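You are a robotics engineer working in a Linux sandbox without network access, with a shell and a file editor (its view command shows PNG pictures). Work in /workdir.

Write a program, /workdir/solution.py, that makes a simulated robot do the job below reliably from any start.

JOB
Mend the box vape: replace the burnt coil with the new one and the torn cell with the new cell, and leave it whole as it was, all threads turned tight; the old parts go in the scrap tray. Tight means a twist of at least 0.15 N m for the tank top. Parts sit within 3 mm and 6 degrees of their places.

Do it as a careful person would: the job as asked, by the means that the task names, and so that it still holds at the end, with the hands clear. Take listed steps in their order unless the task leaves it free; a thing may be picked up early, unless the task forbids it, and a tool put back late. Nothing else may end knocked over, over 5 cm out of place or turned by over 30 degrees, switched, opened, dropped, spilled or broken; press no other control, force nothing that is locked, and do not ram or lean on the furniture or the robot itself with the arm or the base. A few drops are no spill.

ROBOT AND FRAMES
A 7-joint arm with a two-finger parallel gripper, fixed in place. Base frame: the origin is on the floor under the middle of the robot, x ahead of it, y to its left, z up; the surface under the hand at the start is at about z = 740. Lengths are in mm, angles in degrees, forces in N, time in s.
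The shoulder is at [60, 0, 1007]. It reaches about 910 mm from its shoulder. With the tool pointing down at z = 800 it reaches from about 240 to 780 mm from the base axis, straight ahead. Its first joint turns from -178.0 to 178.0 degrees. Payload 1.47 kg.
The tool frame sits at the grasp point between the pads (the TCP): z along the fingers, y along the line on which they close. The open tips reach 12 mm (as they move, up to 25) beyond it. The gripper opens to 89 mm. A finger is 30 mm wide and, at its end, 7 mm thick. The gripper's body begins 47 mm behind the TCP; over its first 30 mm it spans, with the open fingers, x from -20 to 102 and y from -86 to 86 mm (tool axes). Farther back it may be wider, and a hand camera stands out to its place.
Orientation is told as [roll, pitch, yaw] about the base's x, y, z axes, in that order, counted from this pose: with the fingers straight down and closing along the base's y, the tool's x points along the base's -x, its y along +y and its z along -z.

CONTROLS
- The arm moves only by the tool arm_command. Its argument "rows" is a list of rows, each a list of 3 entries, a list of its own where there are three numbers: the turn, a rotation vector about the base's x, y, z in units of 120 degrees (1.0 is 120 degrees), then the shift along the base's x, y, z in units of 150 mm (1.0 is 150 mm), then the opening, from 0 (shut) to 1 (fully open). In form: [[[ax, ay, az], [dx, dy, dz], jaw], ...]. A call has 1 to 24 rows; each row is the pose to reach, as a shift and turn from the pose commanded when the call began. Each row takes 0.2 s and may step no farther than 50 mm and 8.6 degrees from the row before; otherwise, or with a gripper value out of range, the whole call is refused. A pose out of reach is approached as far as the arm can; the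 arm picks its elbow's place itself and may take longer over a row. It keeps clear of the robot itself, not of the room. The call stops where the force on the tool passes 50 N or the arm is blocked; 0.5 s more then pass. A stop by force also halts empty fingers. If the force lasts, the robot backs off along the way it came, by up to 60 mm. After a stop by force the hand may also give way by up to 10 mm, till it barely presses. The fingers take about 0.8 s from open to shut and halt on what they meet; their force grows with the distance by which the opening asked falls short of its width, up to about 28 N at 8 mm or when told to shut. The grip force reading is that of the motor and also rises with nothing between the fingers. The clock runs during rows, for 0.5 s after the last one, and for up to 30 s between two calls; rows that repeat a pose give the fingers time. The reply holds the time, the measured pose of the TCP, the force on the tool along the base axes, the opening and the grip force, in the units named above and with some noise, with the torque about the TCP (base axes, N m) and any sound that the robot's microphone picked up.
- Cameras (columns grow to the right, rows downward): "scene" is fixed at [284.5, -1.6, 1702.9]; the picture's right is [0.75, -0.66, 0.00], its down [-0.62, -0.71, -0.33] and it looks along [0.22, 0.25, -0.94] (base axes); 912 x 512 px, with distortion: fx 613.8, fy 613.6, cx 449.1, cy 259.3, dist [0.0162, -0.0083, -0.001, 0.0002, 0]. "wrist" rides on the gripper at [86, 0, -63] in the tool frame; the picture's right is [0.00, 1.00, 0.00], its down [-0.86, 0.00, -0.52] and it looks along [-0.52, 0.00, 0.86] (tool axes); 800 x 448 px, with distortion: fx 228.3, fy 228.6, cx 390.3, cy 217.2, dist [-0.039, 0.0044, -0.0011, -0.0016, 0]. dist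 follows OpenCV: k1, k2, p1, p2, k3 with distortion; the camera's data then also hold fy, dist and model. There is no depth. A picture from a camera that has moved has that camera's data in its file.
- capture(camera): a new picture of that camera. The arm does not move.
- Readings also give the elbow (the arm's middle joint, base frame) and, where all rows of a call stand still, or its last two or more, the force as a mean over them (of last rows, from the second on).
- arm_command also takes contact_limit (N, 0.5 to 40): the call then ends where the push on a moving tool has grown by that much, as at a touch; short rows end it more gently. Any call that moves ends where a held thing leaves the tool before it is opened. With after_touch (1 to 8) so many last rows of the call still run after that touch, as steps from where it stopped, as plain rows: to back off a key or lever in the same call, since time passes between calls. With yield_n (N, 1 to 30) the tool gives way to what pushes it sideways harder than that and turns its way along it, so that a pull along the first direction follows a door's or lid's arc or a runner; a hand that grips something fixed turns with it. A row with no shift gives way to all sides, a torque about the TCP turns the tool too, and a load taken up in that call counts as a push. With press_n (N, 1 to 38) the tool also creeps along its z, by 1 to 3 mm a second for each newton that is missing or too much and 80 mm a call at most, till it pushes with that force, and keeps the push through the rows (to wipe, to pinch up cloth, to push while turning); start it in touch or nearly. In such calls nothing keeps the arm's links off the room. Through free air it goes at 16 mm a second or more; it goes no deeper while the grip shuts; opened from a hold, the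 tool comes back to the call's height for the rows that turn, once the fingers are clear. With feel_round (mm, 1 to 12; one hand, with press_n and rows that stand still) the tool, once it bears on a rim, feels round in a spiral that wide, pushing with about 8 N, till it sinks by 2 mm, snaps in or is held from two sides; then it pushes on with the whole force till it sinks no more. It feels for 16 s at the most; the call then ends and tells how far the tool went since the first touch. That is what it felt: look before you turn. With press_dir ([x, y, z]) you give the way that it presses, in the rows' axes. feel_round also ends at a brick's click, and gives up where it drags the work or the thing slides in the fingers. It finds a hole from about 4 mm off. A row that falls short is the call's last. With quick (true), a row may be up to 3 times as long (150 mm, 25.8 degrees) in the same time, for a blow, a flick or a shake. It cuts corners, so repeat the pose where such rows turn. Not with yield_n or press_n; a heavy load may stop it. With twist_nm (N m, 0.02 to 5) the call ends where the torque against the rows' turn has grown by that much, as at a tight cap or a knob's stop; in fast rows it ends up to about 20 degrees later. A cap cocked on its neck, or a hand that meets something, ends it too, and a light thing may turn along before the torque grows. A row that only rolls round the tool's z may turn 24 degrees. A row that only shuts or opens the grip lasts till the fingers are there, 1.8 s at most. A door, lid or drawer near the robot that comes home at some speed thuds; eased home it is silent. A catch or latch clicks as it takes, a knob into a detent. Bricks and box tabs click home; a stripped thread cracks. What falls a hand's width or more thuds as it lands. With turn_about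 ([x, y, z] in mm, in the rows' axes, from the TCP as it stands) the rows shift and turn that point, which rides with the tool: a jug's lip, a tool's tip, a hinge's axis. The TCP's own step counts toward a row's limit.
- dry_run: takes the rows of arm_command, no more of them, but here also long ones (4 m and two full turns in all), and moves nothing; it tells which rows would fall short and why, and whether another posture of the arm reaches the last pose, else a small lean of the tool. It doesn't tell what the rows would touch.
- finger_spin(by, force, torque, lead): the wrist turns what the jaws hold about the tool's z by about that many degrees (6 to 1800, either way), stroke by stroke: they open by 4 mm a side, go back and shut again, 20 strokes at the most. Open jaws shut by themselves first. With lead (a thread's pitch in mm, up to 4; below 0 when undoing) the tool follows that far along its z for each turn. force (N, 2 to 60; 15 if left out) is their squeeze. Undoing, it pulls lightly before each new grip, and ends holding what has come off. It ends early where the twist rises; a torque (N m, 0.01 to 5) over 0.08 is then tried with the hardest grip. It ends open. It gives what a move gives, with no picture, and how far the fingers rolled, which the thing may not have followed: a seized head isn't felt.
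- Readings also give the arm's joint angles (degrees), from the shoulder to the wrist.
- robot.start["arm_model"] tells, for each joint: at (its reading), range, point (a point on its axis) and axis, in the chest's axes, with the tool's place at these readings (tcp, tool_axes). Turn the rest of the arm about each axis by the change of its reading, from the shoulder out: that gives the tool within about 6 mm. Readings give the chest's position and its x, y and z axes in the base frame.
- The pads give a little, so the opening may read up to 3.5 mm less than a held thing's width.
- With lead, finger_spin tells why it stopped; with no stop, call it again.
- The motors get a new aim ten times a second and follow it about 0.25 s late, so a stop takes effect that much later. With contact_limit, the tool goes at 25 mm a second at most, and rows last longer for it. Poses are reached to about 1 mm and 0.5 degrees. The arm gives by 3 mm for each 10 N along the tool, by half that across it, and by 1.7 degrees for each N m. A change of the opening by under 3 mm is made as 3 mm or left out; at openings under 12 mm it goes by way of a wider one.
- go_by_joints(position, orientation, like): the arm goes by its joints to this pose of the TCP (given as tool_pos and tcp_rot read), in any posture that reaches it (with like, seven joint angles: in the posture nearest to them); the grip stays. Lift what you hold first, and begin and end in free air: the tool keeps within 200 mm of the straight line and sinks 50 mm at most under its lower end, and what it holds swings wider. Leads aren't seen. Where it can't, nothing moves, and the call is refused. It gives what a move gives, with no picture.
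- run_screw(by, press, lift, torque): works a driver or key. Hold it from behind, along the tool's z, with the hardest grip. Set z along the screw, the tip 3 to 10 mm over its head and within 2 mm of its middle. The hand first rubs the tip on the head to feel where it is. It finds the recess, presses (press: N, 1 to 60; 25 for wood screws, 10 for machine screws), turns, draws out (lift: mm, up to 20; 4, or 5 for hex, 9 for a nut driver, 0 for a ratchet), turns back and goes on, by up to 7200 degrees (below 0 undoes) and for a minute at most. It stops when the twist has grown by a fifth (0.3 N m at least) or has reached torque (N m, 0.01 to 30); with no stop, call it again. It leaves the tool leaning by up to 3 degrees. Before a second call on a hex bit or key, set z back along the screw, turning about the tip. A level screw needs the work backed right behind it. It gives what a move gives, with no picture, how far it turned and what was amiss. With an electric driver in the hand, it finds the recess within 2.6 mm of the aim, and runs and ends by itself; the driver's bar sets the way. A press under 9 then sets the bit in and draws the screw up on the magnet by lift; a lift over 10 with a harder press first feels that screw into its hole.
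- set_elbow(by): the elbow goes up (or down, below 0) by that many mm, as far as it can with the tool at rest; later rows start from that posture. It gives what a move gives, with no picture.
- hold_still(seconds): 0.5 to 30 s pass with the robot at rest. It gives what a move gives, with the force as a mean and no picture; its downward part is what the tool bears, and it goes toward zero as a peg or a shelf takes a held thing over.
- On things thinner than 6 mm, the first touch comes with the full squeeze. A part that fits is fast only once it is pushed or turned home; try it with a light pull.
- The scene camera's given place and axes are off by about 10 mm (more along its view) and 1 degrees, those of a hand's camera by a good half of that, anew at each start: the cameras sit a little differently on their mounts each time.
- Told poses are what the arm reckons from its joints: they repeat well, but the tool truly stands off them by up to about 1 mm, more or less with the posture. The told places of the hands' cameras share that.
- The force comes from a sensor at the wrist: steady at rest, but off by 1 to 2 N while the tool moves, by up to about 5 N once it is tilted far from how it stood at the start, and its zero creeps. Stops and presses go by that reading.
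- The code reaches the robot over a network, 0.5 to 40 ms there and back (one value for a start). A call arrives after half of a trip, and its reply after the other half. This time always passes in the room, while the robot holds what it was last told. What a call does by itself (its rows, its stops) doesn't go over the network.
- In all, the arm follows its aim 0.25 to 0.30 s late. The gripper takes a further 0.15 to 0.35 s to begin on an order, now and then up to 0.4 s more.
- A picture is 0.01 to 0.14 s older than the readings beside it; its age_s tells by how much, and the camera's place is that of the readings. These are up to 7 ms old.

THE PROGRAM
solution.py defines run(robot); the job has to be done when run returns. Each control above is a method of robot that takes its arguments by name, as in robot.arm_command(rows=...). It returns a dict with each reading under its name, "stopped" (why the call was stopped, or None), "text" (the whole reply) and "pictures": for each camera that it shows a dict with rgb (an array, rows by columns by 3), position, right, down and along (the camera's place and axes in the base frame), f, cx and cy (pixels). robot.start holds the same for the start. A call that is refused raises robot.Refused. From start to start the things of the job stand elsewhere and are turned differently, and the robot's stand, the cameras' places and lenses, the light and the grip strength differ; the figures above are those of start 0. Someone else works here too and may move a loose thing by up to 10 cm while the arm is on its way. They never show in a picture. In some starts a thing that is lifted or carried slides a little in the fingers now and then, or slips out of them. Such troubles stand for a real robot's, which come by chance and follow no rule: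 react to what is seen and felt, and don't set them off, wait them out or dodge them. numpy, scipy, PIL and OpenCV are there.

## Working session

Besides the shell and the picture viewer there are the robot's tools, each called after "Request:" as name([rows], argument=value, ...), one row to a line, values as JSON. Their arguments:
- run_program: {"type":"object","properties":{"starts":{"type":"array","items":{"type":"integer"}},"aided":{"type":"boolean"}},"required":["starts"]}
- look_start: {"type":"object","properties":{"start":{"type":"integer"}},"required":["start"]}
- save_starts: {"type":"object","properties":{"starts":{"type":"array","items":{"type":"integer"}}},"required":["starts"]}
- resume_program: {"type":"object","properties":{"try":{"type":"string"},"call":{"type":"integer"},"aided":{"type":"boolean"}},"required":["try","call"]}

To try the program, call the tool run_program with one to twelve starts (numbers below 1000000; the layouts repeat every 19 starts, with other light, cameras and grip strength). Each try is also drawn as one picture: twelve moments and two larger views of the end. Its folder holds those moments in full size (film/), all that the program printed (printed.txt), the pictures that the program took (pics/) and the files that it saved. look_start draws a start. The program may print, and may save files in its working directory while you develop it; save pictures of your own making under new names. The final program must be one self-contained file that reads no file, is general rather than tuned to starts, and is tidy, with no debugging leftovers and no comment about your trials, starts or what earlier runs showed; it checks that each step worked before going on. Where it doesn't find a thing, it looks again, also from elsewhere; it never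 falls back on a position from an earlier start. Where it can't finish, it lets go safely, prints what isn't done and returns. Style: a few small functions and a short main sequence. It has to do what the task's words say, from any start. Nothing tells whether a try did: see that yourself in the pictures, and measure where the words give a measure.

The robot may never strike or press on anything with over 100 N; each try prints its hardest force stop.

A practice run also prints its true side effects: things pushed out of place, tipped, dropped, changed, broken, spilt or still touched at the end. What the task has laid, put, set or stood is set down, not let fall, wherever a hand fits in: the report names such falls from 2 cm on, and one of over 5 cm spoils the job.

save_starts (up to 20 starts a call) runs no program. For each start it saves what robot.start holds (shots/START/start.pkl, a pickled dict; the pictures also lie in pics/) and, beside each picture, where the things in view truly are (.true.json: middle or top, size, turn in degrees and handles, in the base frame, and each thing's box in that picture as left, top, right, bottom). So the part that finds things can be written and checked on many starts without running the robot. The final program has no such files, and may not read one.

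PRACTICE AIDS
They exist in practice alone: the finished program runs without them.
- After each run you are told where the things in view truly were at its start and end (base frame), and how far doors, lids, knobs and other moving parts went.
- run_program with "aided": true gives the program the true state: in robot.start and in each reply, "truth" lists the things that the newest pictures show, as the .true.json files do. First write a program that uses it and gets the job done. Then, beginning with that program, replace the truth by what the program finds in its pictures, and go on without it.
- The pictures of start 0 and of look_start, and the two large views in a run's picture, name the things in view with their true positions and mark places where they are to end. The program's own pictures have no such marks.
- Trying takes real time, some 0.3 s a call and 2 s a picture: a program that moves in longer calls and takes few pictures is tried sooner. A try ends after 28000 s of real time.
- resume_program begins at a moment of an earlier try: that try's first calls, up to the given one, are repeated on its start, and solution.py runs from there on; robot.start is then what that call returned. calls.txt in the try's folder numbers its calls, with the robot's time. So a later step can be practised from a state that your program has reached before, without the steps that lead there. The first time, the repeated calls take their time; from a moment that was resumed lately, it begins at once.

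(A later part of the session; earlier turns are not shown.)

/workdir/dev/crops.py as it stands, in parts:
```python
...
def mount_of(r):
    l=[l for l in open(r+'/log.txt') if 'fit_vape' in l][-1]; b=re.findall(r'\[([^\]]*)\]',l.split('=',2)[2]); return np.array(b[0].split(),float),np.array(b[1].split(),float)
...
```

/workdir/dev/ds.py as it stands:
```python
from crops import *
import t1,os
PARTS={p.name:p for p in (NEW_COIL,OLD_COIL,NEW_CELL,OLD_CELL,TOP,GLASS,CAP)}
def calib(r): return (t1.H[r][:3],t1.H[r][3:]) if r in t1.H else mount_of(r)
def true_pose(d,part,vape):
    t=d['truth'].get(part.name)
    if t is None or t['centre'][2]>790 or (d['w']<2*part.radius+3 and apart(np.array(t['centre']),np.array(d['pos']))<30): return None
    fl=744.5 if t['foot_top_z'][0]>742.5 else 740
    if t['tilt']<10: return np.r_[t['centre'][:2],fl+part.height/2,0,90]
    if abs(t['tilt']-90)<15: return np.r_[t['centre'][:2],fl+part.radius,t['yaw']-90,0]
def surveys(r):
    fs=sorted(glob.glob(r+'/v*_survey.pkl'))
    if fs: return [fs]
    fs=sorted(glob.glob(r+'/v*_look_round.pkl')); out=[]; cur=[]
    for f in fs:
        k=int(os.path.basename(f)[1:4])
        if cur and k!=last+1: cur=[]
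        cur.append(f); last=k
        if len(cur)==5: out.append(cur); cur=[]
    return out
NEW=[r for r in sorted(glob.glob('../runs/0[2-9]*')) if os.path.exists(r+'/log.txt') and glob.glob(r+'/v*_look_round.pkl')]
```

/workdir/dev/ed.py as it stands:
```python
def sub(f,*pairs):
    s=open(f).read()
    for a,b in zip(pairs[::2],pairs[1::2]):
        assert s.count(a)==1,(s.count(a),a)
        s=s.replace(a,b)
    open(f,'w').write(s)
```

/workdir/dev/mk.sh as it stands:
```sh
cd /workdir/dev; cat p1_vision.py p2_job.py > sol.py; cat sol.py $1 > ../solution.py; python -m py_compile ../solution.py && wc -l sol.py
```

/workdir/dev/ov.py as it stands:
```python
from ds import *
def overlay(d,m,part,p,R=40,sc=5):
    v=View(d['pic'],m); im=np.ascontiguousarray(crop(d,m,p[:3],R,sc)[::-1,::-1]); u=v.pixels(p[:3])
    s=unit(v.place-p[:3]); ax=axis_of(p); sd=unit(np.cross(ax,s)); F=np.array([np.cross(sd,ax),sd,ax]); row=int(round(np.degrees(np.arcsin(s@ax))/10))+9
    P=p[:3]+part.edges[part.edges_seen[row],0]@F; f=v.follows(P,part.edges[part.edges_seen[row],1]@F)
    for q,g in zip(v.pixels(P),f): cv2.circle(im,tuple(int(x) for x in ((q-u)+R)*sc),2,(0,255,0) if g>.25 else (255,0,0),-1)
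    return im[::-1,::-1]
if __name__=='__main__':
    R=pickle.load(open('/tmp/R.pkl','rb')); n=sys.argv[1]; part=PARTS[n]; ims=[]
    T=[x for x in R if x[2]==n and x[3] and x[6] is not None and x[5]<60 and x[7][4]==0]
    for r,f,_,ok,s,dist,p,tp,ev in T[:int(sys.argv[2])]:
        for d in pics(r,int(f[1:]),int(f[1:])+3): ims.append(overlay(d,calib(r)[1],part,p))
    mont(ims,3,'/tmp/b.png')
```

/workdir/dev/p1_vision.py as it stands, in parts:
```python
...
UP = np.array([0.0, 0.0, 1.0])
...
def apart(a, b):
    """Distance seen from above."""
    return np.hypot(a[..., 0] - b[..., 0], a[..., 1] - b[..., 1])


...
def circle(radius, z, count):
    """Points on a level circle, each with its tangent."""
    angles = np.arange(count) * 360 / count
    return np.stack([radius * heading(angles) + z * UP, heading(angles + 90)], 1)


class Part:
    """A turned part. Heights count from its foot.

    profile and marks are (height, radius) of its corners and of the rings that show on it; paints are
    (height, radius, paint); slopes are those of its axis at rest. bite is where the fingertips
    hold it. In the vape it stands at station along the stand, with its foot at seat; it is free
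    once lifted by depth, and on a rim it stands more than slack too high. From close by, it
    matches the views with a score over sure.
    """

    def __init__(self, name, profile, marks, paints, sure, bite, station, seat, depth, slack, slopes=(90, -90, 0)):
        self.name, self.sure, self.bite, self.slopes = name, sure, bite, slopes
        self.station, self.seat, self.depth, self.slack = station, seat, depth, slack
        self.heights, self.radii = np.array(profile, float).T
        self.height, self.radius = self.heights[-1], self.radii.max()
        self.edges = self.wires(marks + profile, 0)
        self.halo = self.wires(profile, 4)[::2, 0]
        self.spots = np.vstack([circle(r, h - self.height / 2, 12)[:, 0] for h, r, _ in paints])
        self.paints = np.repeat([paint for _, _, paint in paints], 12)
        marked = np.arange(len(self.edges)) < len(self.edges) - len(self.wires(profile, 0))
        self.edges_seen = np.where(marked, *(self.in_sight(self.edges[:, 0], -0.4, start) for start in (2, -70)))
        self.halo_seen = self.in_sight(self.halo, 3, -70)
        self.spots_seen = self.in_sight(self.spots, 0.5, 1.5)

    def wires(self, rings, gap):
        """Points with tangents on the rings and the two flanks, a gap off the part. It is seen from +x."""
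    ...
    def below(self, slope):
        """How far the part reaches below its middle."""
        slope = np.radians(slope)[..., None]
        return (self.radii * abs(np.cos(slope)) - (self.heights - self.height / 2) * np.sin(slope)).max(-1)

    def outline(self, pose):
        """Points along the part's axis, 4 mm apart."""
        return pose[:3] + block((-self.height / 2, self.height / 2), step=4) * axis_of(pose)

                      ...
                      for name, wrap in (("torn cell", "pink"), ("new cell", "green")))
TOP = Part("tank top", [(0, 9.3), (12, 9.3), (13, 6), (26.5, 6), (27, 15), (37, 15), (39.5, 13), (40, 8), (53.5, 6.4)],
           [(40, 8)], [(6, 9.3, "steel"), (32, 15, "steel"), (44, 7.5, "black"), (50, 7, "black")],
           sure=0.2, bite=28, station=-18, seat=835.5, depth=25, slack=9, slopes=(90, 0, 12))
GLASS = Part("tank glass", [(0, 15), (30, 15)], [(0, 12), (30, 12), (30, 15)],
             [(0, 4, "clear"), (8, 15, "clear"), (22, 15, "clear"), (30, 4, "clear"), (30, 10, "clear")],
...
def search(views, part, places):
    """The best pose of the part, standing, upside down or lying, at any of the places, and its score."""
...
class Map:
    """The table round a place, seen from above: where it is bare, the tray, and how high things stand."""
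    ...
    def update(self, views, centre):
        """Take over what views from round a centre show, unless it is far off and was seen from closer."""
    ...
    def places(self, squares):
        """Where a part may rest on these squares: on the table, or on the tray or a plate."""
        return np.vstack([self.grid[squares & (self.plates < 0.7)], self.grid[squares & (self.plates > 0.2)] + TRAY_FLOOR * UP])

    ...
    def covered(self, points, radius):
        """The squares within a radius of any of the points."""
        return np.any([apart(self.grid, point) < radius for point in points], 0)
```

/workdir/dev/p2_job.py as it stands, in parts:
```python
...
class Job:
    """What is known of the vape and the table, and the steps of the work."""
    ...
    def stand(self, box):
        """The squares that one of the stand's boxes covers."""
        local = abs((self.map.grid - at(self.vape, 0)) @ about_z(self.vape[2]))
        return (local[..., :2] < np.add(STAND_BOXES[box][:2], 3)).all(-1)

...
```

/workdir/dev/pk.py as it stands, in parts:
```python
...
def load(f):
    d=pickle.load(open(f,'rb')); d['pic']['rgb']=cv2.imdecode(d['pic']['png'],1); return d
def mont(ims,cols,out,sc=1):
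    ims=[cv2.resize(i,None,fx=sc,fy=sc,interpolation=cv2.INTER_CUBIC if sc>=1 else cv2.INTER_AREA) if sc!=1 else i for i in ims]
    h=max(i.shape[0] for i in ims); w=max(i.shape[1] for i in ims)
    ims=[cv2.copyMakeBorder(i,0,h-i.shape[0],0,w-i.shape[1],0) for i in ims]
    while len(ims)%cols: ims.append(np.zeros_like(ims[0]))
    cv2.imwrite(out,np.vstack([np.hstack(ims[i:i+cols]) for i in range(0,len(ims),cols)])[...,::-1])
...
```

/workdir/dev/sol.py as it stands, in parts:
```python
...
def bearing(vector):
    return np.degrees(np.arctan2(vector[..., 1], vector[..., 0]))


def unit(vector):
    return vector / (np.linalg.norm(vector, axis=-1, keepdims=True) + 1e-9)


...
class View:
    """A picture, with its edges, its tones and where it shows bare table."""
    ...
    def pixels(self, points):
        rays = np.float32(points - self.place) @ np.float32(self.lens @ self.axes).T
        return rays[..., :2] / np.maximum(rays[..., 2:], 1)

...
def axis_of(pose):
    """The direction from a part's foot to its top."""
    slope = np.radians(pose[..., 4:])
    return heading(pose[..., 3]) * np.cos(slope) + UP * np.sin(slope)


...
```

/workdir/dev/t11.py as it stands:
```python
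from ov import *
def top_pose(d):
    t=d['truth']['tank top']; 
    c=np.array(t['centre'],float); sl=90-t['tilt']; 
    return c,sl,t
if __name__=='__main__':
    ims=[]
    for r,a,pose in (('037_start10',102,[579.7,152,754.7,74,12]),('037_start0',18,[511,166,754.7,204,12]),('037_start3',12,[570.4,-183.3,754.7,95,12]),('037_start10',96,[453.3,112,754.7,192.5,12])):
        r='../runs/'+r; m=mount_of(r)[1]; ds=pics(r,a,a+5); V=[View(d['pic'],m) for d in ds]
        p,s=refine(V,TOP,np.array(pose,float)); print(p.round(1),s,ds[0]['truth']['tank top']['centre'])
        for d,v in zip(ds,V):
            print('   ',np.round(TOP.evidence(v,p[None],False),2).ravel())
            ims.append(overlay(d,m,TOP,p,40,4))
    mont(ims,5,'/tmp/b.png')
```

View /tmp/b.png

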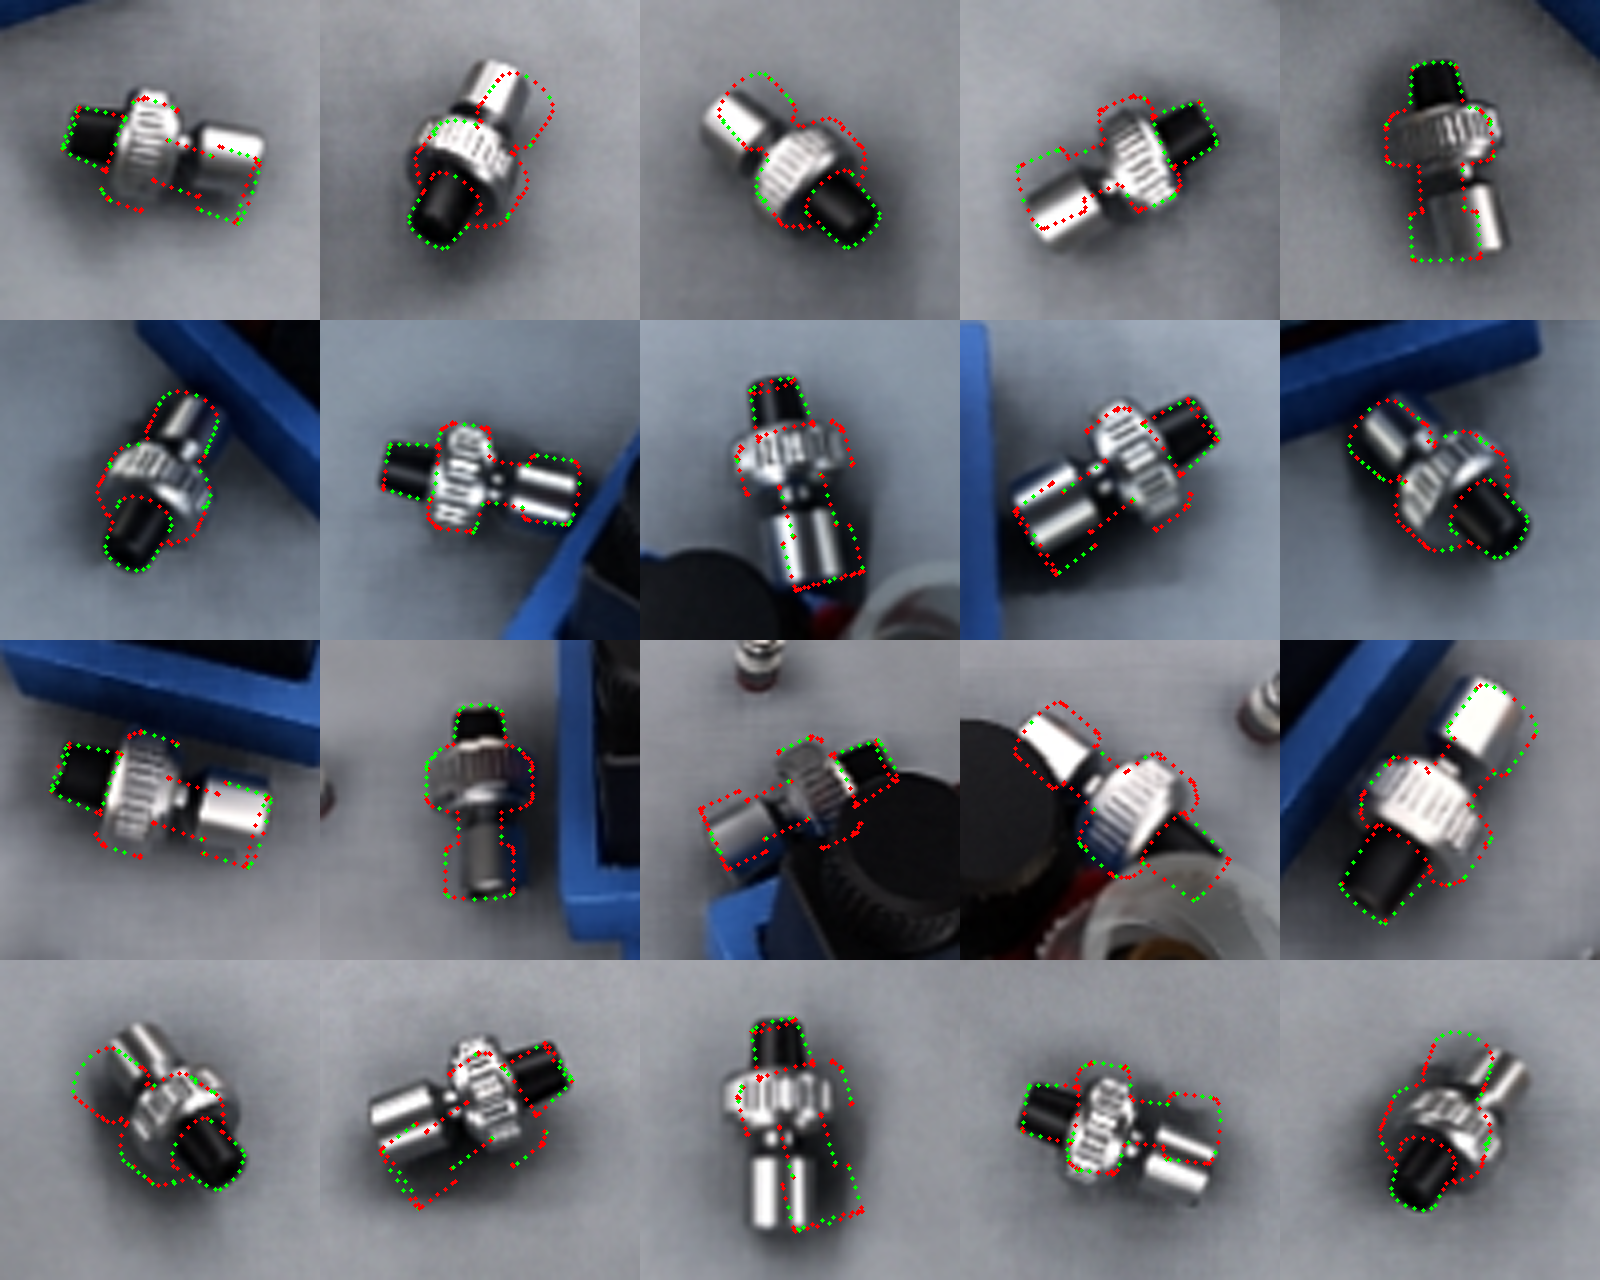

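```bash
cd /workdir/dev && cat > t12.py <<'E'
from ov import *
def tp(d):
    t=d['truth']['tank top']; c=np.array(t['centre'],float); a=np.array(d['truth']['drip tip']['centre'],float)-c
    p=np.r_[0,0,0,bearing(a),90-t['tilt']]; p[:3]=c+6.8*axis_of(p); return p
if __name__=='__main__':
  ims=[]
  for r in ('037_start10','037_start0','037_start3','037_start11','037_start6','037_start1'):
    r='../runs/'+r; m=mount_of(r)[1]
    for f in sorted(glob.glob(r+'/v*_pick.pkl')):
        d=load(f); 
        if 'tank top' not in d['seen'] or d['truth']['tank top']['tilt']<60: continue
        p=tp(d); v=View(d['pic'],m)
        s=unit(v.place-p[:3]); ax=axis_of(p)
        if abs(s@ax)>0.3 or np.linalg.norm(v.place-p[:3])>190: continue
        sd=unit(np.cross(ax,s)); im=cv2.undistort(d['pic']['rgb'],v.lens,np.array(d['pic']['dist']))
        H,W=np.meshgrid(np.arange(-5,60,1/8),np.arange(-20,20,1/8))
        P=p[:3]+(H[...,None]-26.75)*ax+W[...,None]*sd
        o=cv2.remap(im,v.pixels(P).astype(np.float32),None,cv2.INTER_CUBIC)
        for h in range(0,60,5): cv2.line(o,((h+5)*8,0),((h+5)*8,25 if h%10==0 else 12),(255,0,0),1)
        for w in range(-15,16,5): cv2.line(o,(0,(w+20)*8),(20,(w+20)*8),(255,0,0),1)
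        ims.append(lab(o,f[-22:]+f' {s@ax:.2f}'))
  print(len(ims)); mont(ims[:12],3,'/tmp/b.png')
E
python t12.py
```

```text
27
```

View /tmp/b.png

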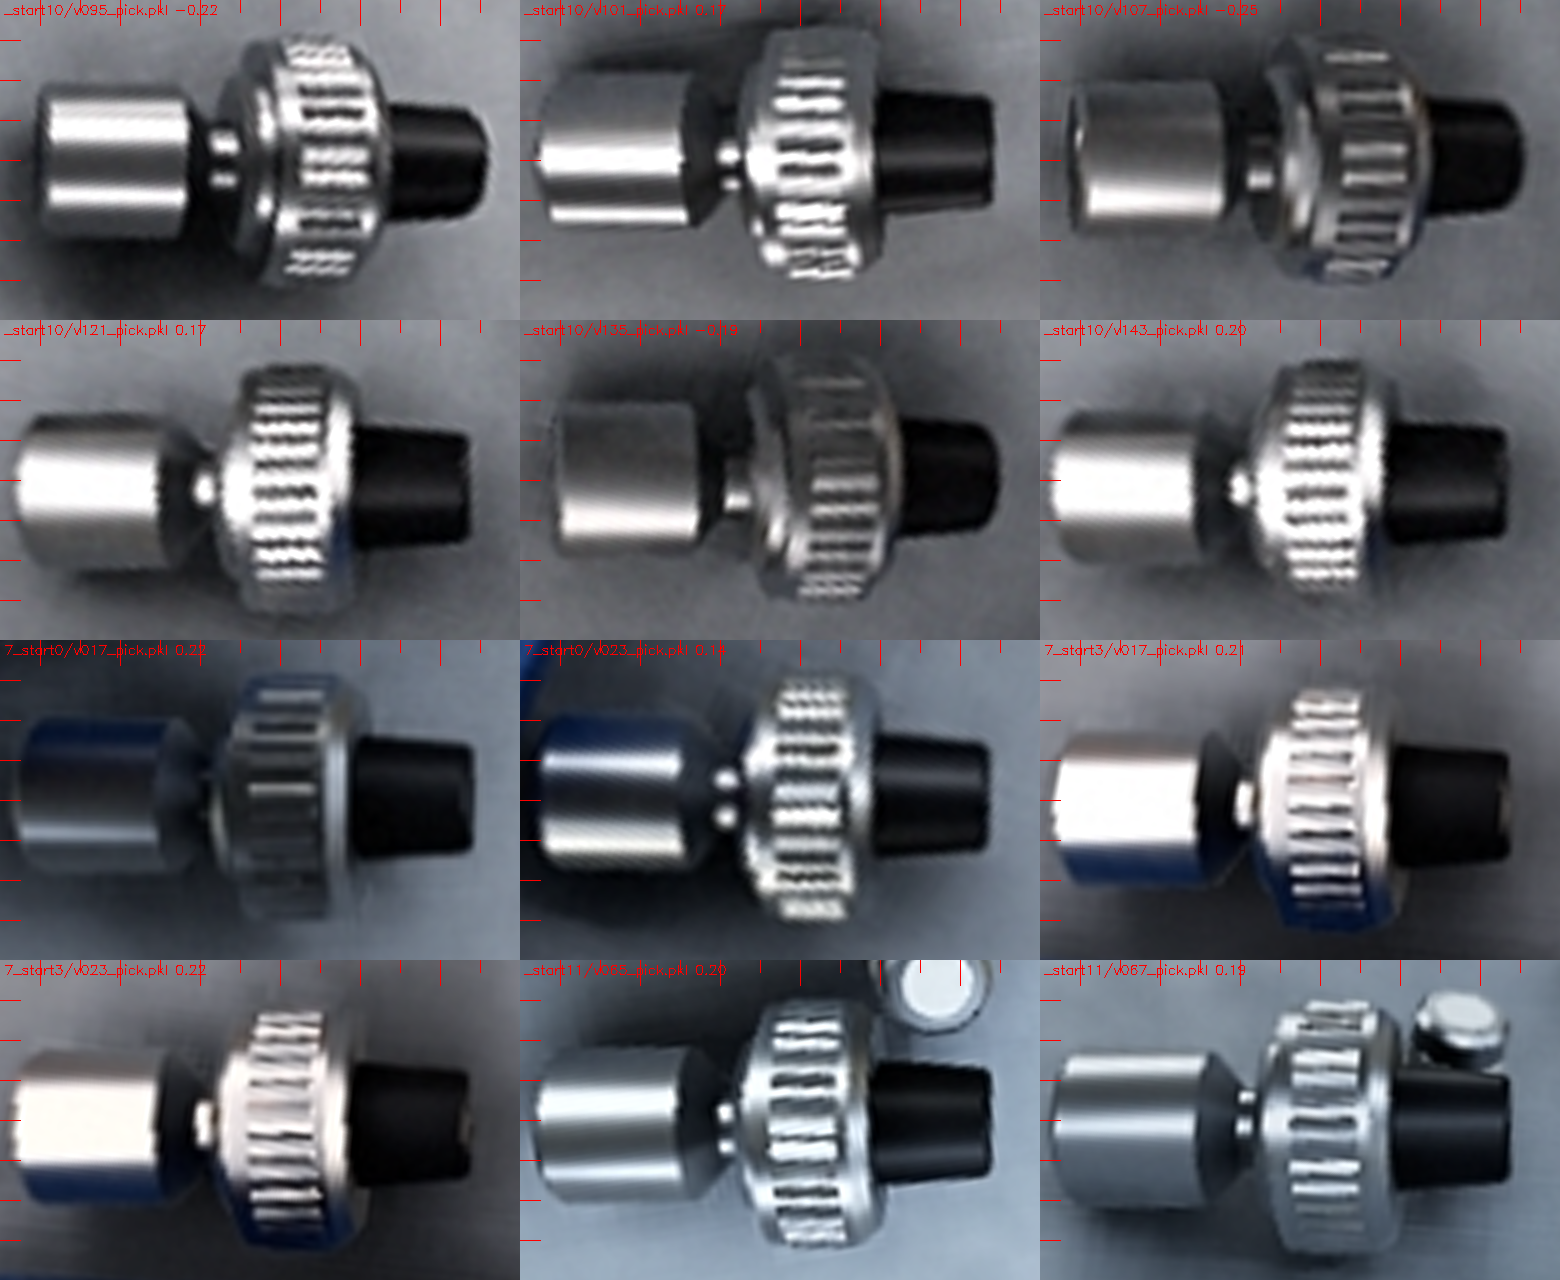

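```bash
cd /workdir/dev && cat > tr.py <<'E'
import pickle,sys,numpy as np
np.set_printoptions(suppress=True,precision=0,linewidth=200)
T=pickle.load(open(f'../runs/{sys.argv[1]}/trace.pkl','rb'))
for t in T:
    if int(sys.argv[2])<=t[0]<=int(sys.argv[3]): print(t[0],t[1][:8],t[2],np.array(t[3]),np.array(t[4]),t[5],np.array(t[8]),np.array(t[6]))
E
python tr.py 037_start5 74 90; python tr.py 037_start3 74 82;  python tr.py 037_start3 100 106; python tr.py 037_start1 278 296; sed -n "/LOST/,\$p" ../runs/037_start1/log.txt | grep -v "look_round\|END\|= False \[\|LAST" | sed 's/  */ /g; s/(() /(/' | cut -c1-150; python - <<'E'
import pickle
s=pickle.load(open('/workdir/shots/0/start.pkl','rb')); print(s['arm_model'])
E
```

```text
74 capture 116.3 [550. 184. 930.] [ 0. -0. 52.] 88.8 [ 20.  12.   1. 108.   0.  60. 148.] [0. 0. 0.]
75 arm_comm 119.4 [550. 185. 930.] [ 0. -0. 52.] 44.4 [ 20.  12.   1. 108.   0.  60. 148.] [0. 0. 0.]
76 arm_comm 124.2 [540. 178. 848.] [   0.   30. -172.] 44.4 [ 18.   9.  -2. 139. -53.   4.  59.] [1. 0. 0.]
77 arm_comm 125.9 [540. 178. 832.] [   0.   30. -172.] 44.4 [ 20.  11.  -6. 138. -60.   2.  66.] [1. 0. 0.]
78 capture 125.9 [540. 178. 832.] [   0.   30. -172.] 44.4 [ 20.  11.  -6. 138. -60.   2.  66.] [1. 0. 0.]
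79 arm_comm 126.9 [541. 178. 833.] [   0.   30. -172.] 44.4 [ 20.  11.  -6. 138. -60.   3.  66.] [1. 0. 0.]
80 arm_comm 131.4 [540. 177. 785.] [   0.   30. -172.] 44.4 [ 31.  22. -19. 129. -94.  -4. 101.] [1. 0. 0.]
81 arm_comm 132.9 [540. 177. 785.] [   0.   30. -172.] 30.0 [ 31.  22. -19. 129. -93.  -4. 101.] [0. 0. 0.]
82 arm_comm 135.0 [540. 178. 835.] [   0.   30. -172.] 30.0 [ 20.  11.  -6. 138. -58.   3.  64.] [ 0.  0. -0.]
83 arm_comm 137.6 [498. 121. 805.] [   0.   30. -166.] 30.0 [ 50.  13. -45. 151. -49. -16.  46.] [ 1.  0. -0.]
84 arm_comm 140.8 [ 497.  120. 1061.] [   0.   30. -166.] 30.0 [ 32. -27. -15. 138. -14.  39.  12.] [ 1.  1. -0.]
85 go_by_jo 142.3 [ 486.  118. 1060.] [  -0.   -0. -166.] 30.0 [ 15.  -7.   0. 110.   0.  78.   2.] [ 0. -0. -0.]
86 arm_comm 146.0 [497. 121. 805.] [   0.   30. -166.] 30.0 [ 36.   9. -24. 155. -14. -14.  15.] [ 1.  0. -0.]
87 arm_comm 149.6 [ 497.  121. 1060.] [   0.   30. -166.] 30.0 [ 62. -34. -39. 136. -37.  46.  29.] [ 1.  0. -0.]
88 go_by_jo 151.3 [ 486.  118. 1059.] [   0.   -0. -166.] 30.0 [ 14.  -7.   1. 110.   0.  78.   1.] [ 0.  0. -0.]
89 arm_comm 155.1 [497. 121. 806.] [  -0.   30. -167.] 30.0 [ 32.   9. -18. 156.  -8. -15.  10.] [ 1.  0. -0.]
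90 arm_comm 158.6 [ 497.  121. 1060.] [   0.   30. -166.] 30.0 [ 62. -35. -40. 136. -38.  46.  30.] [ 1.  0. -1.]
74 capture 117.3 [ 569. -240.  930.] [ -0.   0. -57.] 88.8 [ -59.   24.   40.   97.  -17.   65. -137.] [0. 0. 0.]
75 arm_comm 120.8 [ 568. -240.  930.] [ -0.   0. -57.] 68.0 [ -59.   24.   40.   98.  -17.   65. -137.] [0. 0. 0.]
76 arm_comm 125.5 [ 551. -183.  851.] [  0.  39. 179.] 67.5 [-85.  24.  68. 142.  38. -11. -64.] [ 2. -0.  0.]
77 arm_comm 128.2 [ 551. -183. 1060.] [  0.  39. 179.] 67.5 [-156.   20.  135.  132.   -1.   26.  -22.] [2. 1. 0.]
78 go_by_jo 131.6 [ 474. -158. 1060.] [  0.  -0. 179.] 67.5 [-20.  -7.  -1. 110.  -0.  78. -20.] [0. 0. 0.]
79 arm_comm 135.6 [ 552. -183.  850.] [ -0.  39. 179.] 67.5 [ -46.   12.   30.  132.   95.    5. -110.] [2. 1. 0.]
80 arm_comm 139.6 [ 552. -183.  808.] [ -0.  39. 179.] 67.5 [ -41.   19.   24.  127.  116.    5. -134.] [2. 1. 0.]
81 capture 139.6 [ 552. -183.  808.] [ -0.  39. 179.] 67.5 [ -41.   19.   24.  127.  116.    5. -134.] [2. 1. 0.]
82 arm_comm 141.1 [ 551. -183.  852.] [ -0.  39. 179.] 67.5 [ -45.   12.   29.  132.   94.    5. -110.] [2. 1. 0.]
100 arm_comm 181.4 [ 543. -183.  813.] [  0.  39. 178.] 67.5 [ -40.   17.   23.  129.  118.    5. -135.] [1. 1. 0.]
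101 capture 181.4 [ 543. -183.  813.] [  0.  39. 178.] 67.5 [ -40.   17.   23.  129.  118.    5. -135.] [1. 1. 0.]
102 arm_comm 183.2 [ 543. -183.  813.] [  0.  39. 178.] 67.5 [ -40.   17.   23.  129.  118.    5. -135.] [2. 1. 0.]
103 arm_comm 184.4 [ 544. -183.  851.] [  0.  39. 178.] 67.5 [ -44.   11.   28.  133.   98.    5. -113.] [2. 1. 0.]
104 arm_comm 186.8 [ 541. -181.  851.] [ -0.  39. 174.] 67.5 [ -51.   12.   37.  131.  109.   -1. -120.] [2. 0. 0.]
105 arm_comm 189.5 [ 541. -182. 1060.] [  0.  39. 174.] 67.5 [-64. -21.  37. 132.  45.  34. -49.] [2. 1. 0.]
106 go_by_jo 191.1 [ 474. -159. 1060.] [  0.   0. 173.] 67.5 [-21.  -7.   0. 110.  -0.  78. -14.] [ 0. -0. -0.]
278 arm_comm 471.8 [618.  41. 930.] [  0.  -0. -30.] 88.8 [ -28.   23.   38.   99.  -16.   64. -135.] [-0.  0.  0.]
279 capture 471.8 [618.  41. 930.] [  0.  -0. -30.] 88.8 [ -28.   23.   38.   99.  -16.   64. -135.] [-0.  0.  0.]
280 arm_comm 475.4 [618.  41. 930.] [  0.  -0. -30.] 43.6 [ -28.   23.   38.   99.  -16.   64. -135.] [-0.  0.  0.]
281 arm_comm 480.1 [569.  44. 851.] [   0.   30. -168.] 43.6 [-20.   8.  27. 144.  17.  -1. -24.] [-1.  0. -0.]
282 arm_comm 482.9 [ 568.   44. 1061.] [   0.   30. -168.] 43.6 [-27. -17.  28. 128.  21.  39. -23.] [-1.  0. -0.]
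283 go_by_jo 484.4 [ 498.   38. 1060.] [  -0.    0. -168.] 43.6 [  4.  -8.   1. 110.   0.  78.  -8.] [-0.  0. -0.]
284 arm_comm 487.8 [568.  43. 851.] [   0.   30. -168.] 43.6 [ -5.   8.  13. 142.  29.   1. -34.] [-1.  0. -0.]
285 arm_comm 491.7 [568.  43. 811.] [   0.   30. -168.] 43.6 [-13.  16.  23. 142.  35.  -7. -40.] [-1.  0.  0.]
286 capture 491.7 [568.  43. 811.] [   0.   30. -168.] 43.6 [-13.  16.  23. 142.  35.  -7. -40.] [-1.  0.  0.]
287 arm_comm 493.5 [568.  43. 811.] [   0.   30. -168.] 43.6 [-13.  16.  23. 142.  35.  -7. -40.] [-1.  0.  0.]
288 arm_comm 494.6 [568.  43. 851.] [   0.   30. -168.] 43.6 [ -5.   8.  13. 142.  30.   0. -34.] [-1.  0. -0.]
289 arm_comm 496.2 [567.  46. 851.] [  -0.   30. -175.] 43.6 [  8.   7.  -2. 144.   5.  -2.  -4.] [-1.  0. -0.]
290 arm_comm 498.9 [ 567.   46. 1060.] [  -0.   30. -175.] 43.6 [ 13. -15.  -7. 129.  -3.  36.   3.] [-1.  0. -1.]
291 go_by_jo 500.5 [ 499.   40. 1060.] [   0.    0. -174.] 43.6 [  6.  -8.  -0. 110.  -0.  78.  -0.] [-0.  0.  0.]
292 arm_comm 503.9 [566.  46. 851.] [  -0.   30. -175.] 43.6 [  4.   7.   1. 145.   3.  -2.  -3.] [-1.  1. -0.]
293 arm_comm 506.6 [ 566.   46. 1060.] [  -0.   30. -175.] 43.6 [  4. -15.   1. 129.   1.  36.  -1.] [-0.  0. -0.]
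294 go_by_jo 508.1 [ 498.   41. 1060.] [   0.    0. -175.] 43.6 [  4.  -8.   1. 110.   0.  77.   0.] [-1.  0. -0.]
295 arm_comm 511.5 [567.  46. 852.] [  -0.   30. -174.] 43.6 [  2.   7.   3. 144.   2.  -1.  -2.] [-1.  0. -0.]
296 arm_comm 514.2 [ 567.   45. 1060.] [  -0.   30. -174.] 43.6 [  2. -15.   3. 128.   2.  37.  -2.] [-1.  0. -0.]
#268 t=455.1 v62 LOST tank top [589.0, 42.0, 754.0] tilt 78 tcp [633.2 61. 900.7]
#279 t=471.8 v67 search (tank top [145]) = ([583. 46.7 754.7 192.3 12. ] 0.21) err [-6. 4.7 0.7] tilt 78
#279 t=471.8 v67 choose ( [42] [42]) = (473.87 [568.2 43.5 770.4 0. 30. 192.3]) 
#279 t=471.8 v67 choose ( [42] [42]) = (1148.37 [583. 46.7 766.2 0. 0. 282.3]) 
#281 t=480.1 v67 >> swing_to ( [498.5 38.1 0. ] 187.89)
#286 t=491.7 v68 refine (tank top [583. 46.7 754.7 192.3 12. ]) = ([581.8 47. 754.7 185.3 12. ] 0.19) err [-7.2 5. 0.7] tilt 78
#286 t=491.7 v68 choose ( [42] [42]) = (467.35 [566.7 45.6 770.4 0. 30. 185.3]) 
#286 t=491.7 v68 choose ( [42] [42]) = (956.15 [583.9 24.4 770.1 0. 39. 275.3]) 
#289 t=496.2 v68 >> swing_to ( [498.4 40.3 0. ] 180.74)
#292 t=503.9 v68 >> swing_to ( [498.4 40.5 0. ] 180.74)
#295 t=511.5 v68 >> swing_to ( [498.4 40.1 0. ] 180.74)
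{'at': [47.87, -16.69, -8.67, 111.76, -2.47, 84.71, -140.15], 'range': [[-175.0, 175.0], [-116.0, 118.0], [-175.0, 175.0], [-3.0, 181.0], [-175.0, 175.0], [-95.0, 178.0], [-175.0, 175.0]], 'point': [[60.0, 0.0, 0.0], [60.0, 0.0, 0.0], [3.5, -62.4, 280.7], [42.8, -30.9, 295.6], [312.4, 189.3, 341.4], [312.4, 189.3, 341.4], [370.9, 238.1, 244.5]], 'axis': [[0.0, 0.0, 1.0], [-0.7417, 0.6708, 0.0], [-0.1927, -0.213, 0.9579], [-0.6363, 0.7702, 0.0433], [0.7652, 0.6373, -0.0913], [-0.6399, 0.7684, 0.0004], [0.0004, 0.0008, -1.0]], 'slides': [False, False, False, False, False, False, False], 'tcp': [370.9, 238.2, 94.7], 'tool_axes': [[-1.0, 0.001, -0.0004], [0.001, 1.0, 0.0008], [0.0004, 0.0008, -1.0]]}
```

```bash
cd /workdir/dev && f(){ echo == $1; sed -n "/$2/,\$p" ../runs/037_start$1/log.txt | grep -v "look_round\|END\|= False \[\|LAST" | sed 's/  */ /g; s/(() /(/' | cut -c1-150 | head -${3:-60}; }; f 4 "DROP" 75 | tail -12; f 8 "DROP ('new cell" 36; cat t5.py
```

```text
#189 t=325.9 v72 search (tank top [207]) = ([668.4 -45.2 758.7 270.6 12. ] 0.05) err [351.4 414.8 3.7] tilt 90
#189 t=325.9 v72 search (tank top [1949]) = ([565.9 232.4 755. 112. 0. ] 0.18) err [248.9 692.4 0. ] tilt 90
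#199 t=343.4 v77 search (tank top [183]) = ([670.4 -82.9 754.7 253.5 12. ] 0.05) err [353.4 377.1 -0.3] tilt 90
#199 t=343.4 v77 search (tank top [1554]) = ([576.4 166.7 755. 98.2 0. ] 0.22) err [259.4 626.7 0. ] tilt 90
#209 t=362.7 v82 search (tank top [122]) = ([601.8 178.3 770.8 0. 90. ] 0.06) err [284.8 638.3 15.8] tilt 90
#209 t=362.7 v82 search (tank top [818]) = ([642.3 15.7 755. 187.8 0. ] 0.07) err [325.3 475.7 0. ] tilt 90
#219 t=379.1 v87 search (tank top [51]) = ([796.6 272.8 755. 53.1 0. ] 0.06) err [479.6 732.8 0. ] tilt 90
#219 t=379.1 v87 search (tank top [698]) = ([1003.9 398.3 755. 39.6 0. ] 0.20) err [686.9 858.3 0. ] tilt 90
#229 t=394.8 v92 search (tank top [51]) = ([989.9 444.1 755. 31.2 0. ] 0.13) err [672.9 904.1 0. ] tilt 90
#229 t=394.8 v92 refine (tank top [989.9 444.1 755. 31.2 0. ]) = ([987.8 444.6 756.7 26.9 -11.4] 0.20) err [670.8 904.6 1.7] tilt 90
#229 t=394.8 v92 choose ( [42] [42]) = (1000648.82 [979. 440.1 770.4 0. 30. 206.9]) 
#229 t=394.8 v92 choose ( [42] [42]) = (1000699.43 [980.9 458.1 769.2 0. 15. 116.9]) 
== 8
#354 t=582.9 v66 DROP ('new cell', 'seat') [484. 378. 899. 0. 0. 222.]
#367 t=603.2 v71 search (new cell [253]) = ([454.7 366.1 749. 206. 0. ] 0.55) err [0.7 1.1 0. ] tilt 90
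#367 t=603.2 v71 choose ( [38] [38]) = (507.58 [451.7 364.7 766.2 0. 0. 206. ]) 
#367 t=603.2 v71 choose ( [38] [38]) = (421.08 [461.6 352. 770.1 0. 39. 296. ]) 
#372 t=619.2 v72 refine (new cell [454.7 366.1 749. 206. 0. ]) = ([456.2 364.2 749. 211.9 0. ] 0.30) err [ 2.2 -0.8 0. ] tilt 90
#372 t=619.2 v72 refine (new cell [454.7 366.1 749. 386. 0. ]) = ([453.6 369.5 749. 385.5 0. ] 0.22) err [-0.4 4.5 0. ] tilt 90
#372 t=619.2 v72 choose ( [38] [38]) = (527.21 [442.8 355.9 770.4 0. 30. 211.9]) 
#372 t=619.2 v72 choose ( [38] [38]) = (489.49 [459.6 358.7 769.2 0. 15. 301.9]) 
#377 t=628.7 v73 refine (new cell [456.2 364.2 749. 211.9 0. ]) = ([456.8 361.9 749. 221.7 0. ] 0.14) err [ 2.8 -3.1 0. ] tilt 90
#377 t=628.7 v73 refine (new cell [456.2 364.2 749. 391.9 0. ]) = ([451. 371.2 749. 386.1 0. ] 0.26) err [-3. 6.2 0. ] tilt 90
#377 t=628.7 v73 choose ( [38] [38]) = (572.78 [448.1 369.8 769.2 0. 15. 206.1]) 
#377 t=628.7 v73 choose ( [38] [38]) = (522.28 [453.8 365.4 769.2 0. 15. 296.1]) 
#382 t=637.8 v74 refine (new cell [451. 371.2 749. 386.1 0. ]) = ([450.6 372.4 749. 399.2 0. ] 0.27) err [-3.4 7.4 0. ] tilt 90
#382 t=637.8 v74 refine (new cell [451. 371.2 749. 566.1 0. ]) = ([454.7 366.6 749. 565.5 0. ] 0.26) err [0.7 1.6 0. ] tilt 90
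#385 t=643.5 v74 seize ( new cell [450.6 372.4 749. 386.1 0. ]) = True w 64.7 [ 0.3 0. 21.1]
#385 t=643.5 v74 pick ( new cell) = True 
#385 t=643.5 v74 >> seat ( new cell)
#385 t=643.5 v74 >> put ( new cell)
#385 t=643.5 v74 choose ( [2250] [2250]) = (203.09 [472.3 282.1 769.1 0. 32.4 271.9]) 
#386 t=645.9 v74 MOVED new cell [454.0, 365.0, 749.0] -> [454.0, 364.0, 830.0] tilt 90 yaw 116.0 115.0 w 64.7 tcp [453.1 366.6 849.9]
#387 t=648.4 v74 MOVED new cell [454.0, 364.0, 830.0] -> [471.0, 286.0, 769.0] tilt 90 yaw 115.0 -84.0 w 64.7 tcp [472.1 282.5 789.6]
#388 t=651.0 v74 MOVED new cell [471.0, 286.0, 769.0] -> [472.0, 286.0, 749.0] tilt 90 yaw -84.0 -86.0 w 64.7 tcp [472.7 282.8 769.2]
#388 t=651.0 v74 touch ( 761.15) = True [472.7 282.8 769.2] +8.1
#389 t=652.4 v74 MOVED new cell [472.0, 286.0, 749.0] -> [471.0, 276.0, 749.0] tilt 90 yaw -86.0 -88.0 w 78.9 tcp [471.7 282.7 769.2]
#402 t=672.1 v79 search (new cell [179]) = ([471.5 277. 749. 182.2 0. ] 0.54) err [0.5 1. 0. ] tilt 90
#402 t=672.1 v79 choose ( [38] [38]) = (294.72 [460.1 276.6 769.7 0. -19. 362.2]) 
#402 t=672.1 v79 choose ( [38] [38]) = (297.22 [472.1 261.9 769.2 0. -15. 92.2]) 
#406 t=689.8 v79 MOVED new cell [471.0, 276.0, 749.0] -> [401.0, 273.0, 749.0] tilt 90 yaw -88.0 100.0 w 32.5 tcp [460.2 276.7 795.7]
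#407 t=689.8 v80 refine (new cell [471.5 277. 749. 182.2 0. ]) = ([469.2 280. 749. 228.7 0. ] 0.01) err [68.2 7. 0. ] tilt 90
#407 t=689.8 v80 refine (new cell [471.5 277. 749. 362.2 0. ]) = ([468.9 278.3 749. 416.2 0. ] 0.00) err [67.9 5.3 0. ] tilt 90
#407 t=689.8 v80 pick ( new cell) = False 
#419 t=706.7 v85 search (new cell [83]) = ([413.7 276.7 772.5 0. -90. ] 0.21) err [12.7 3.7 23.5] tilt 90
#419 t=706.7 v85 choose ( [651] [651]) = (286.37 [421.6 278.7 815.1 0. -19. 193.8]) 
#423 t=715.6 v86 refine (new cell [413.7 276.7 772.5 0. -90. ]) = ([424.4 280.4 772.5 0. -90. ] 0.11) err [23.4 7.4 23.5] tilt 90
#423 t=715.6 v86 refine (new cell [413.7 276.7 772.5 180. 90. ]) = ([411.8 274.7 772.5 180. 90. ] 0.12) err [10.8 1.7 23.5] tilt 90
#423 t=715.6 v86 pick ( new cell) = False 
from ds import *
import multiprocessing as mp,time
cv2.setNumThreads(1)
def one(job):
    r,fs=job; vape,m=calib(r); D=[load(f) for f in fs]; V=[View(d['pic'],m) for d in D]; c=np.mean([d['pos'] for d in D],0)
    J=Job.__new__(Job); J.vape=vape; J.map=M=Map(vape); M.update(V,c); out=[]
    wanted=~(M.bare|M.tray_floor|M.wide|J.stand(0))&M.covered([c],350)
    for n,part in PARTS.items():
        if n not in sys.argv[1:] and len(sys.argv)>1: continue
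        tp=true_pose(D[-1],part,vape); w=wanted
        ev=lambda p:np.array([np.ravel(part.evidence(v,p[None],False)) for v in V])
        if tp is not None and apart(tp,c)<350:
            near=M.covered(part.outline(tp),part.radius+8); w=wanted&~near
            p,s=search(V,part,M.places(wanted&near))
            out.append((r,os.path.basename(fs[0])[:4],n,True,s,apart(tp,c),p,tp,None if p is None else ev(p)))
        
        p,s=search(V,part,M.places(w))
        if p is not None and (tp is None or apart(p,tp)>part.radius+6): out.append((r,os.path.basename(fs[0])[:4],n,False,s,apart(p,c),p,tp,ev(p)))
    return out
if __name__=='__main__':
    jobs=[(r,fs) for r in t1.RUNS[::2] for fs in surveys(r)]+[(r,fs) for r in NEW for fs in surveys(r)[1::2][:7]]
    R=sum(mp.Pool(2).map(one,jobs,1),[]); pickle.dump(R,open('/tmp/R.pkl','wb')); print(len(jobs))
    for n in PARTS:
        T=sorted([x for x in R if x[2]==n and x[3]],key=lambda x:x[5]); F=sorted([x for x in R if x[2]==n and not x[3]],key=lambda x:-x[4])
        print(n,'TRUE',' '.join(f"{x[5]:.0f}:{x[4]:.2f}"+('z' if x[6] is not None and x[7][4]==90 and abs(x[6][2]-x[7][2])>2 else '')+('L' if x[7][4]==0 else '')+('!' if x[6] is None or (abs(x[6][4])>45)!=(x[7][4]>45) or apart(x[6],x[7])>(9 if n=='tank top' and x[7][4]==0 else 3) or x[6][4]==-90 or (n[:3]=='new' and axis_of(x[6])@axis_of(x[7])<.9) else '') for x in T))
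        print('   FALSE',' '.join(f"{x[5]:.0f}:{x[4]:.2f}" for x in F[:14]))
```

```bash
cd /workdir/dev && python - <<'E'
from ed import sub
sub('p1_vision.py',
'''    profile and marks are (height, radius) of its corners and of the rings that show on it; paints are
    (height, radius, paint); slopes are those of its axis at rest. bite is where the fingertips
    hold it. In the vape it stands at station along the stand, with its foot at seat; it is free
    once lifted by depth, and on a rim it stands more than slack too high. From close by, it
    matches the views with a score over sure.
''','''    profile, marks and stripes are (height, radius) of its corners, of the rings that show on it and of
    where lines run along it; paints are (height, radius, paint); slopes are those of its axis at rest.
    bite is where the fingertips hold it. In the vape it stands at station along the stand, with its
    foot at seat; it is free once lifted by depth, and on a rim it stands more than slack too high.
    From close by, it matches the views with a score over sure.
''',
'slack, slopes=(90, -90, 0)):','slack, slopes=(90, -90, 0), stripes=()):',
'''        self.edges = self.wires(marks + profile, 0)
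''','''        lines = [circle(r, h - self.height / 2, 24) * [[1], [0]] + [0 * UP, UP] for h, r in stripes]
        self.edges = np.concatenate([*lines, self.wires(marks + profile, 0)])
''',
'''TOP = Part("tank top", [(0, 9.3), (12, 9.3), (13, 6), (26.5, 6), (27, 15), (37, 15), (39.5, 13), (40, 8), (53.5, 6.4)],
           [(40, 8)], [(6, 9.3, "steel"), (32, 15, "steel"), (44, 7.5, "black"), (50, 7, "black")],
           sure=0.2, bite=28, station=-18, seat=835.5, depth=25, slack=9, slopes=(90, 0, 12))
''','''TOP = Part("tank top", [(0, 9.3), (16.5, 9.3), (20.5, 4), (24.5, 4), (25, 11.5), (27, 15), (37.5, 15), (39.5, 13), (40, 7.7),
                        (53.5, 6.4)], [(16.5, 9.3), (40, 7.7)],
           [(8, 9.3, "steel"), (32, 15, "steel"), (44, 7.5, "black"), (50, 7, "black")],
           sure=0.2, bite=28, station=-18, seat=835.5, depth=25, slack=9, slopes=(90, 0, 12),
           stripes=[(5, 9.3), (12, 9.3), (31, 15), (35, 15)])
''')
sub('ds.py',"    if t['tilt']<10: return","""    if part is TOP and 60<t['tilt']<100:
        c=np.array(t['centre'],float); p=np.r_[0,0,0,bearing(np.array(d['truth']['drip tip']['centre'],float)-c),90-t['tilt']]; p[:3]=c+6.8*axis_of(p); p[2]=fl+part.below(p[4]); return p
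    if t['tilt']<10: return""")
E
sh mk.sh; cat > t13.py <<'E'
# true and false scores of one part in the surveys of the given runs
from ds import *
import multiprocessing as mp
cv2.setNumThreads(1)
part=PARTS[sys.argv[1]]
def one(job):
    r,fs=job; vape,m=calib(r); D=[load(f) for f in fs]; V=[View(d['pic'],m) for d in D]; c=np.mean([d['pos'] for d in D],0)
    J=Job.__new__(Job); J.vape=vape; J.map=M=Map(vape); M.update(V,c); out=[]
    w=wanted=~(M.bare|M.tray_floor|M.wide|J.stand(0))&M.covered([c],350)&(apart(M.grid,0*UP)<830)
    tp=true_pose(D[-1],part,vape)
    if tp is not None and apart(tp,c)<350:
        near=M.covered(part.outline(tp),part.radius+8); w=wanted&~near
        p,s=search(V,part,M.places(wanted&near))
        if p is not None: out.append((r,os.path.basename(fs[0])[:4],True,s,apart(tp,c),p,tp))
    p,s=search(V,part,M.places(w))
    if p is not None and (tp is None or apart(p,tp)>part.radius+6): out.append((r,os.path.basename(fs[0])[:4],False,s,apart(p,c),p,tp))
    return out
if __name__=='__main__':
    jobs=[]
    for r in NEW:
        if any(k in r for k in sys.argv[3:]):
            seen=set()
            for fs in surveys(r):
                d=load(fs[-1]); tp=true_pose(d,part,None)
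                if tp is None or (sys.argv[2]=='L')!=(abs(tp[4])<45): continue
                key=(tuple((tp[:2]//5)),int(apart(tp,np.array(d['pos']))//70))
                if key not in seen and key[1]<5: seen.add(key); jobs.append((r,fs))
    print(len(jobs)); R=sum(mp.Pool(2).map(one,jobs[:40],1),[]); pickle.dump(R,open('/tmp/R13.pkl','wb'))
    for x in sorted([x for x in R if x[2]],key=lambda x:x[4]):
        print(x[0][8:],x[1],f'd {x[4]:.0f} s {x[3]:.2f} err {apart(x[5],x[6]):.1f} ang {np.degrees(np.arccos(np.clip(axis_of(x[5])@axis_of(x[6]),-1,1))):.0f} slope {x[5][4]:.0f}/{x[6][4]:.0f}')
    print('FALSE',' '.join(f"{x[4]:.0f}:{x[3]:.2f}" for x in sorted([x for x in R if not x[2]],key=lambda x:-x[3])[:16]))
E
nproc; time python t13.py "tank top" L 037; python t11.py | grep -v "^  "
```

```text
1053 sol.py
2
30
037_start11 v107 d 4 s 0.19 err 3.4 ang 7 slope 12/12
037_start6 v056 d 5 s 0.29 err 4.3 ang 11 slope 12/11
037_start10 v102 d 5 s 0.27 err 3.9 ang 9 slope 12/12
037_start11 v115 d 5 s 0.23 err 3.9 ang 9 slope 12/12
037_start6 v064 d 7 s 0.30 err 3.8 ang 9 slope 12/12
037_start6 v017 d 11 s 0.26 err 0.6 ang 1 slope 12/11
037_start11 v101 d 13 s 0.20 err 2.3 ang 8 slope 12/12
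037_start10 v096 d 14 s 0.28 err 0.6 ang 2 slope 12/12
037_start6 v077 d 16 s 0.30 err 3.4 ang 8 slope 12/11
037_start11 v054 d 23 s 0.16 err 4.8 ang 13 slope 0/12
037_start0 v018 d 24 s 0.16 err 15.6 ang 51 slope 12/12
037_start0 v012 d 27 s 0.22 err 4.5 ang 13 slope 12/12
037_start11 v150 d 38 s 0.20 err 5.2 ang 11 slope 12/12
037_start11 v162 d 45 s 0.19 err 9.5 ang 14 slope 12/0
037_start3 v012 d 49 s 0.23 err 3.9 ang 13 slope 0/12
037_start1 v062 d 57 s 0.23 err 0.9 ang 12 slope 0/12
037_start10 v090 d 58 s 0.32 err 0.8 ang 1 slope 12/12
037_start11 v047 d 77 s 0.22 err 0.6 ang 0 slope 12/12
037_start6 v023 d 109 s 0.28 err 2.7 ang 5 slope 12/11
037_start11 v068 d 119 s 0.21 err 3.5 ang 8 slope 12/12
037_start6 v012 d 134 s 0.21 err 5.4 ang 20 slope 0/11
037_start0 v044 d 146 s 0.16 err 19.4 ang 153 slope 12/12
037_start10 v045 d 164 s 0.22 err 2.5 ang 13 slope 0/12
037_start11 v012 d 192 s 0.12 err 25.3 ang 15 slope 0/12
037_start0 v034 d 200 s 0.13 err 21.8 ang 155 slope 12/12
037_start10 v050 d 233 s 0.22 err 0.7 ang 12 slope 0/12
037_start0 v039 d 235 s 0.16 err 19.3 ang 147 slope 12/12
037_start11 v017 d 252 s 0.14 err 17.2 ang 30 slope 12/12
037_start10 v055 d 334 s 0.12 err 17.6 ang 119 slope 12/12
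037_start11 v037 d 336 s 0.12 err 23.4 ang 156 slope 12/12
FALSE 339:0.26 300:0.26 280:0.26 298:0.23 310:0.21 345:0.21 271:0.20 316:0.20 265:0.18 334:0.16 115:0.16 266:0.16 317:0.15 309:0.15 70:0.15 343:0.14
[577.2 154.3 754.7  53.4  12. ] 0.27301881473543194 [577.0, 146.0, 754.0]
[511.  166.4 754.7 205.5  12. ] 0.15845545112404247 [517.0, 169.0, 754.0]
[ 568.6 -182.7  754.7   90.1   12. ] 0.21780741876916743 [571.0, -190.0, 754.0]
[453.3 111.8 754.7 192.4  12. ] 0.28372747668241877 [460.0, 114.0, 754.0]
real	1m34.054s
user	2m50.341s
sys	0m1.083s
```

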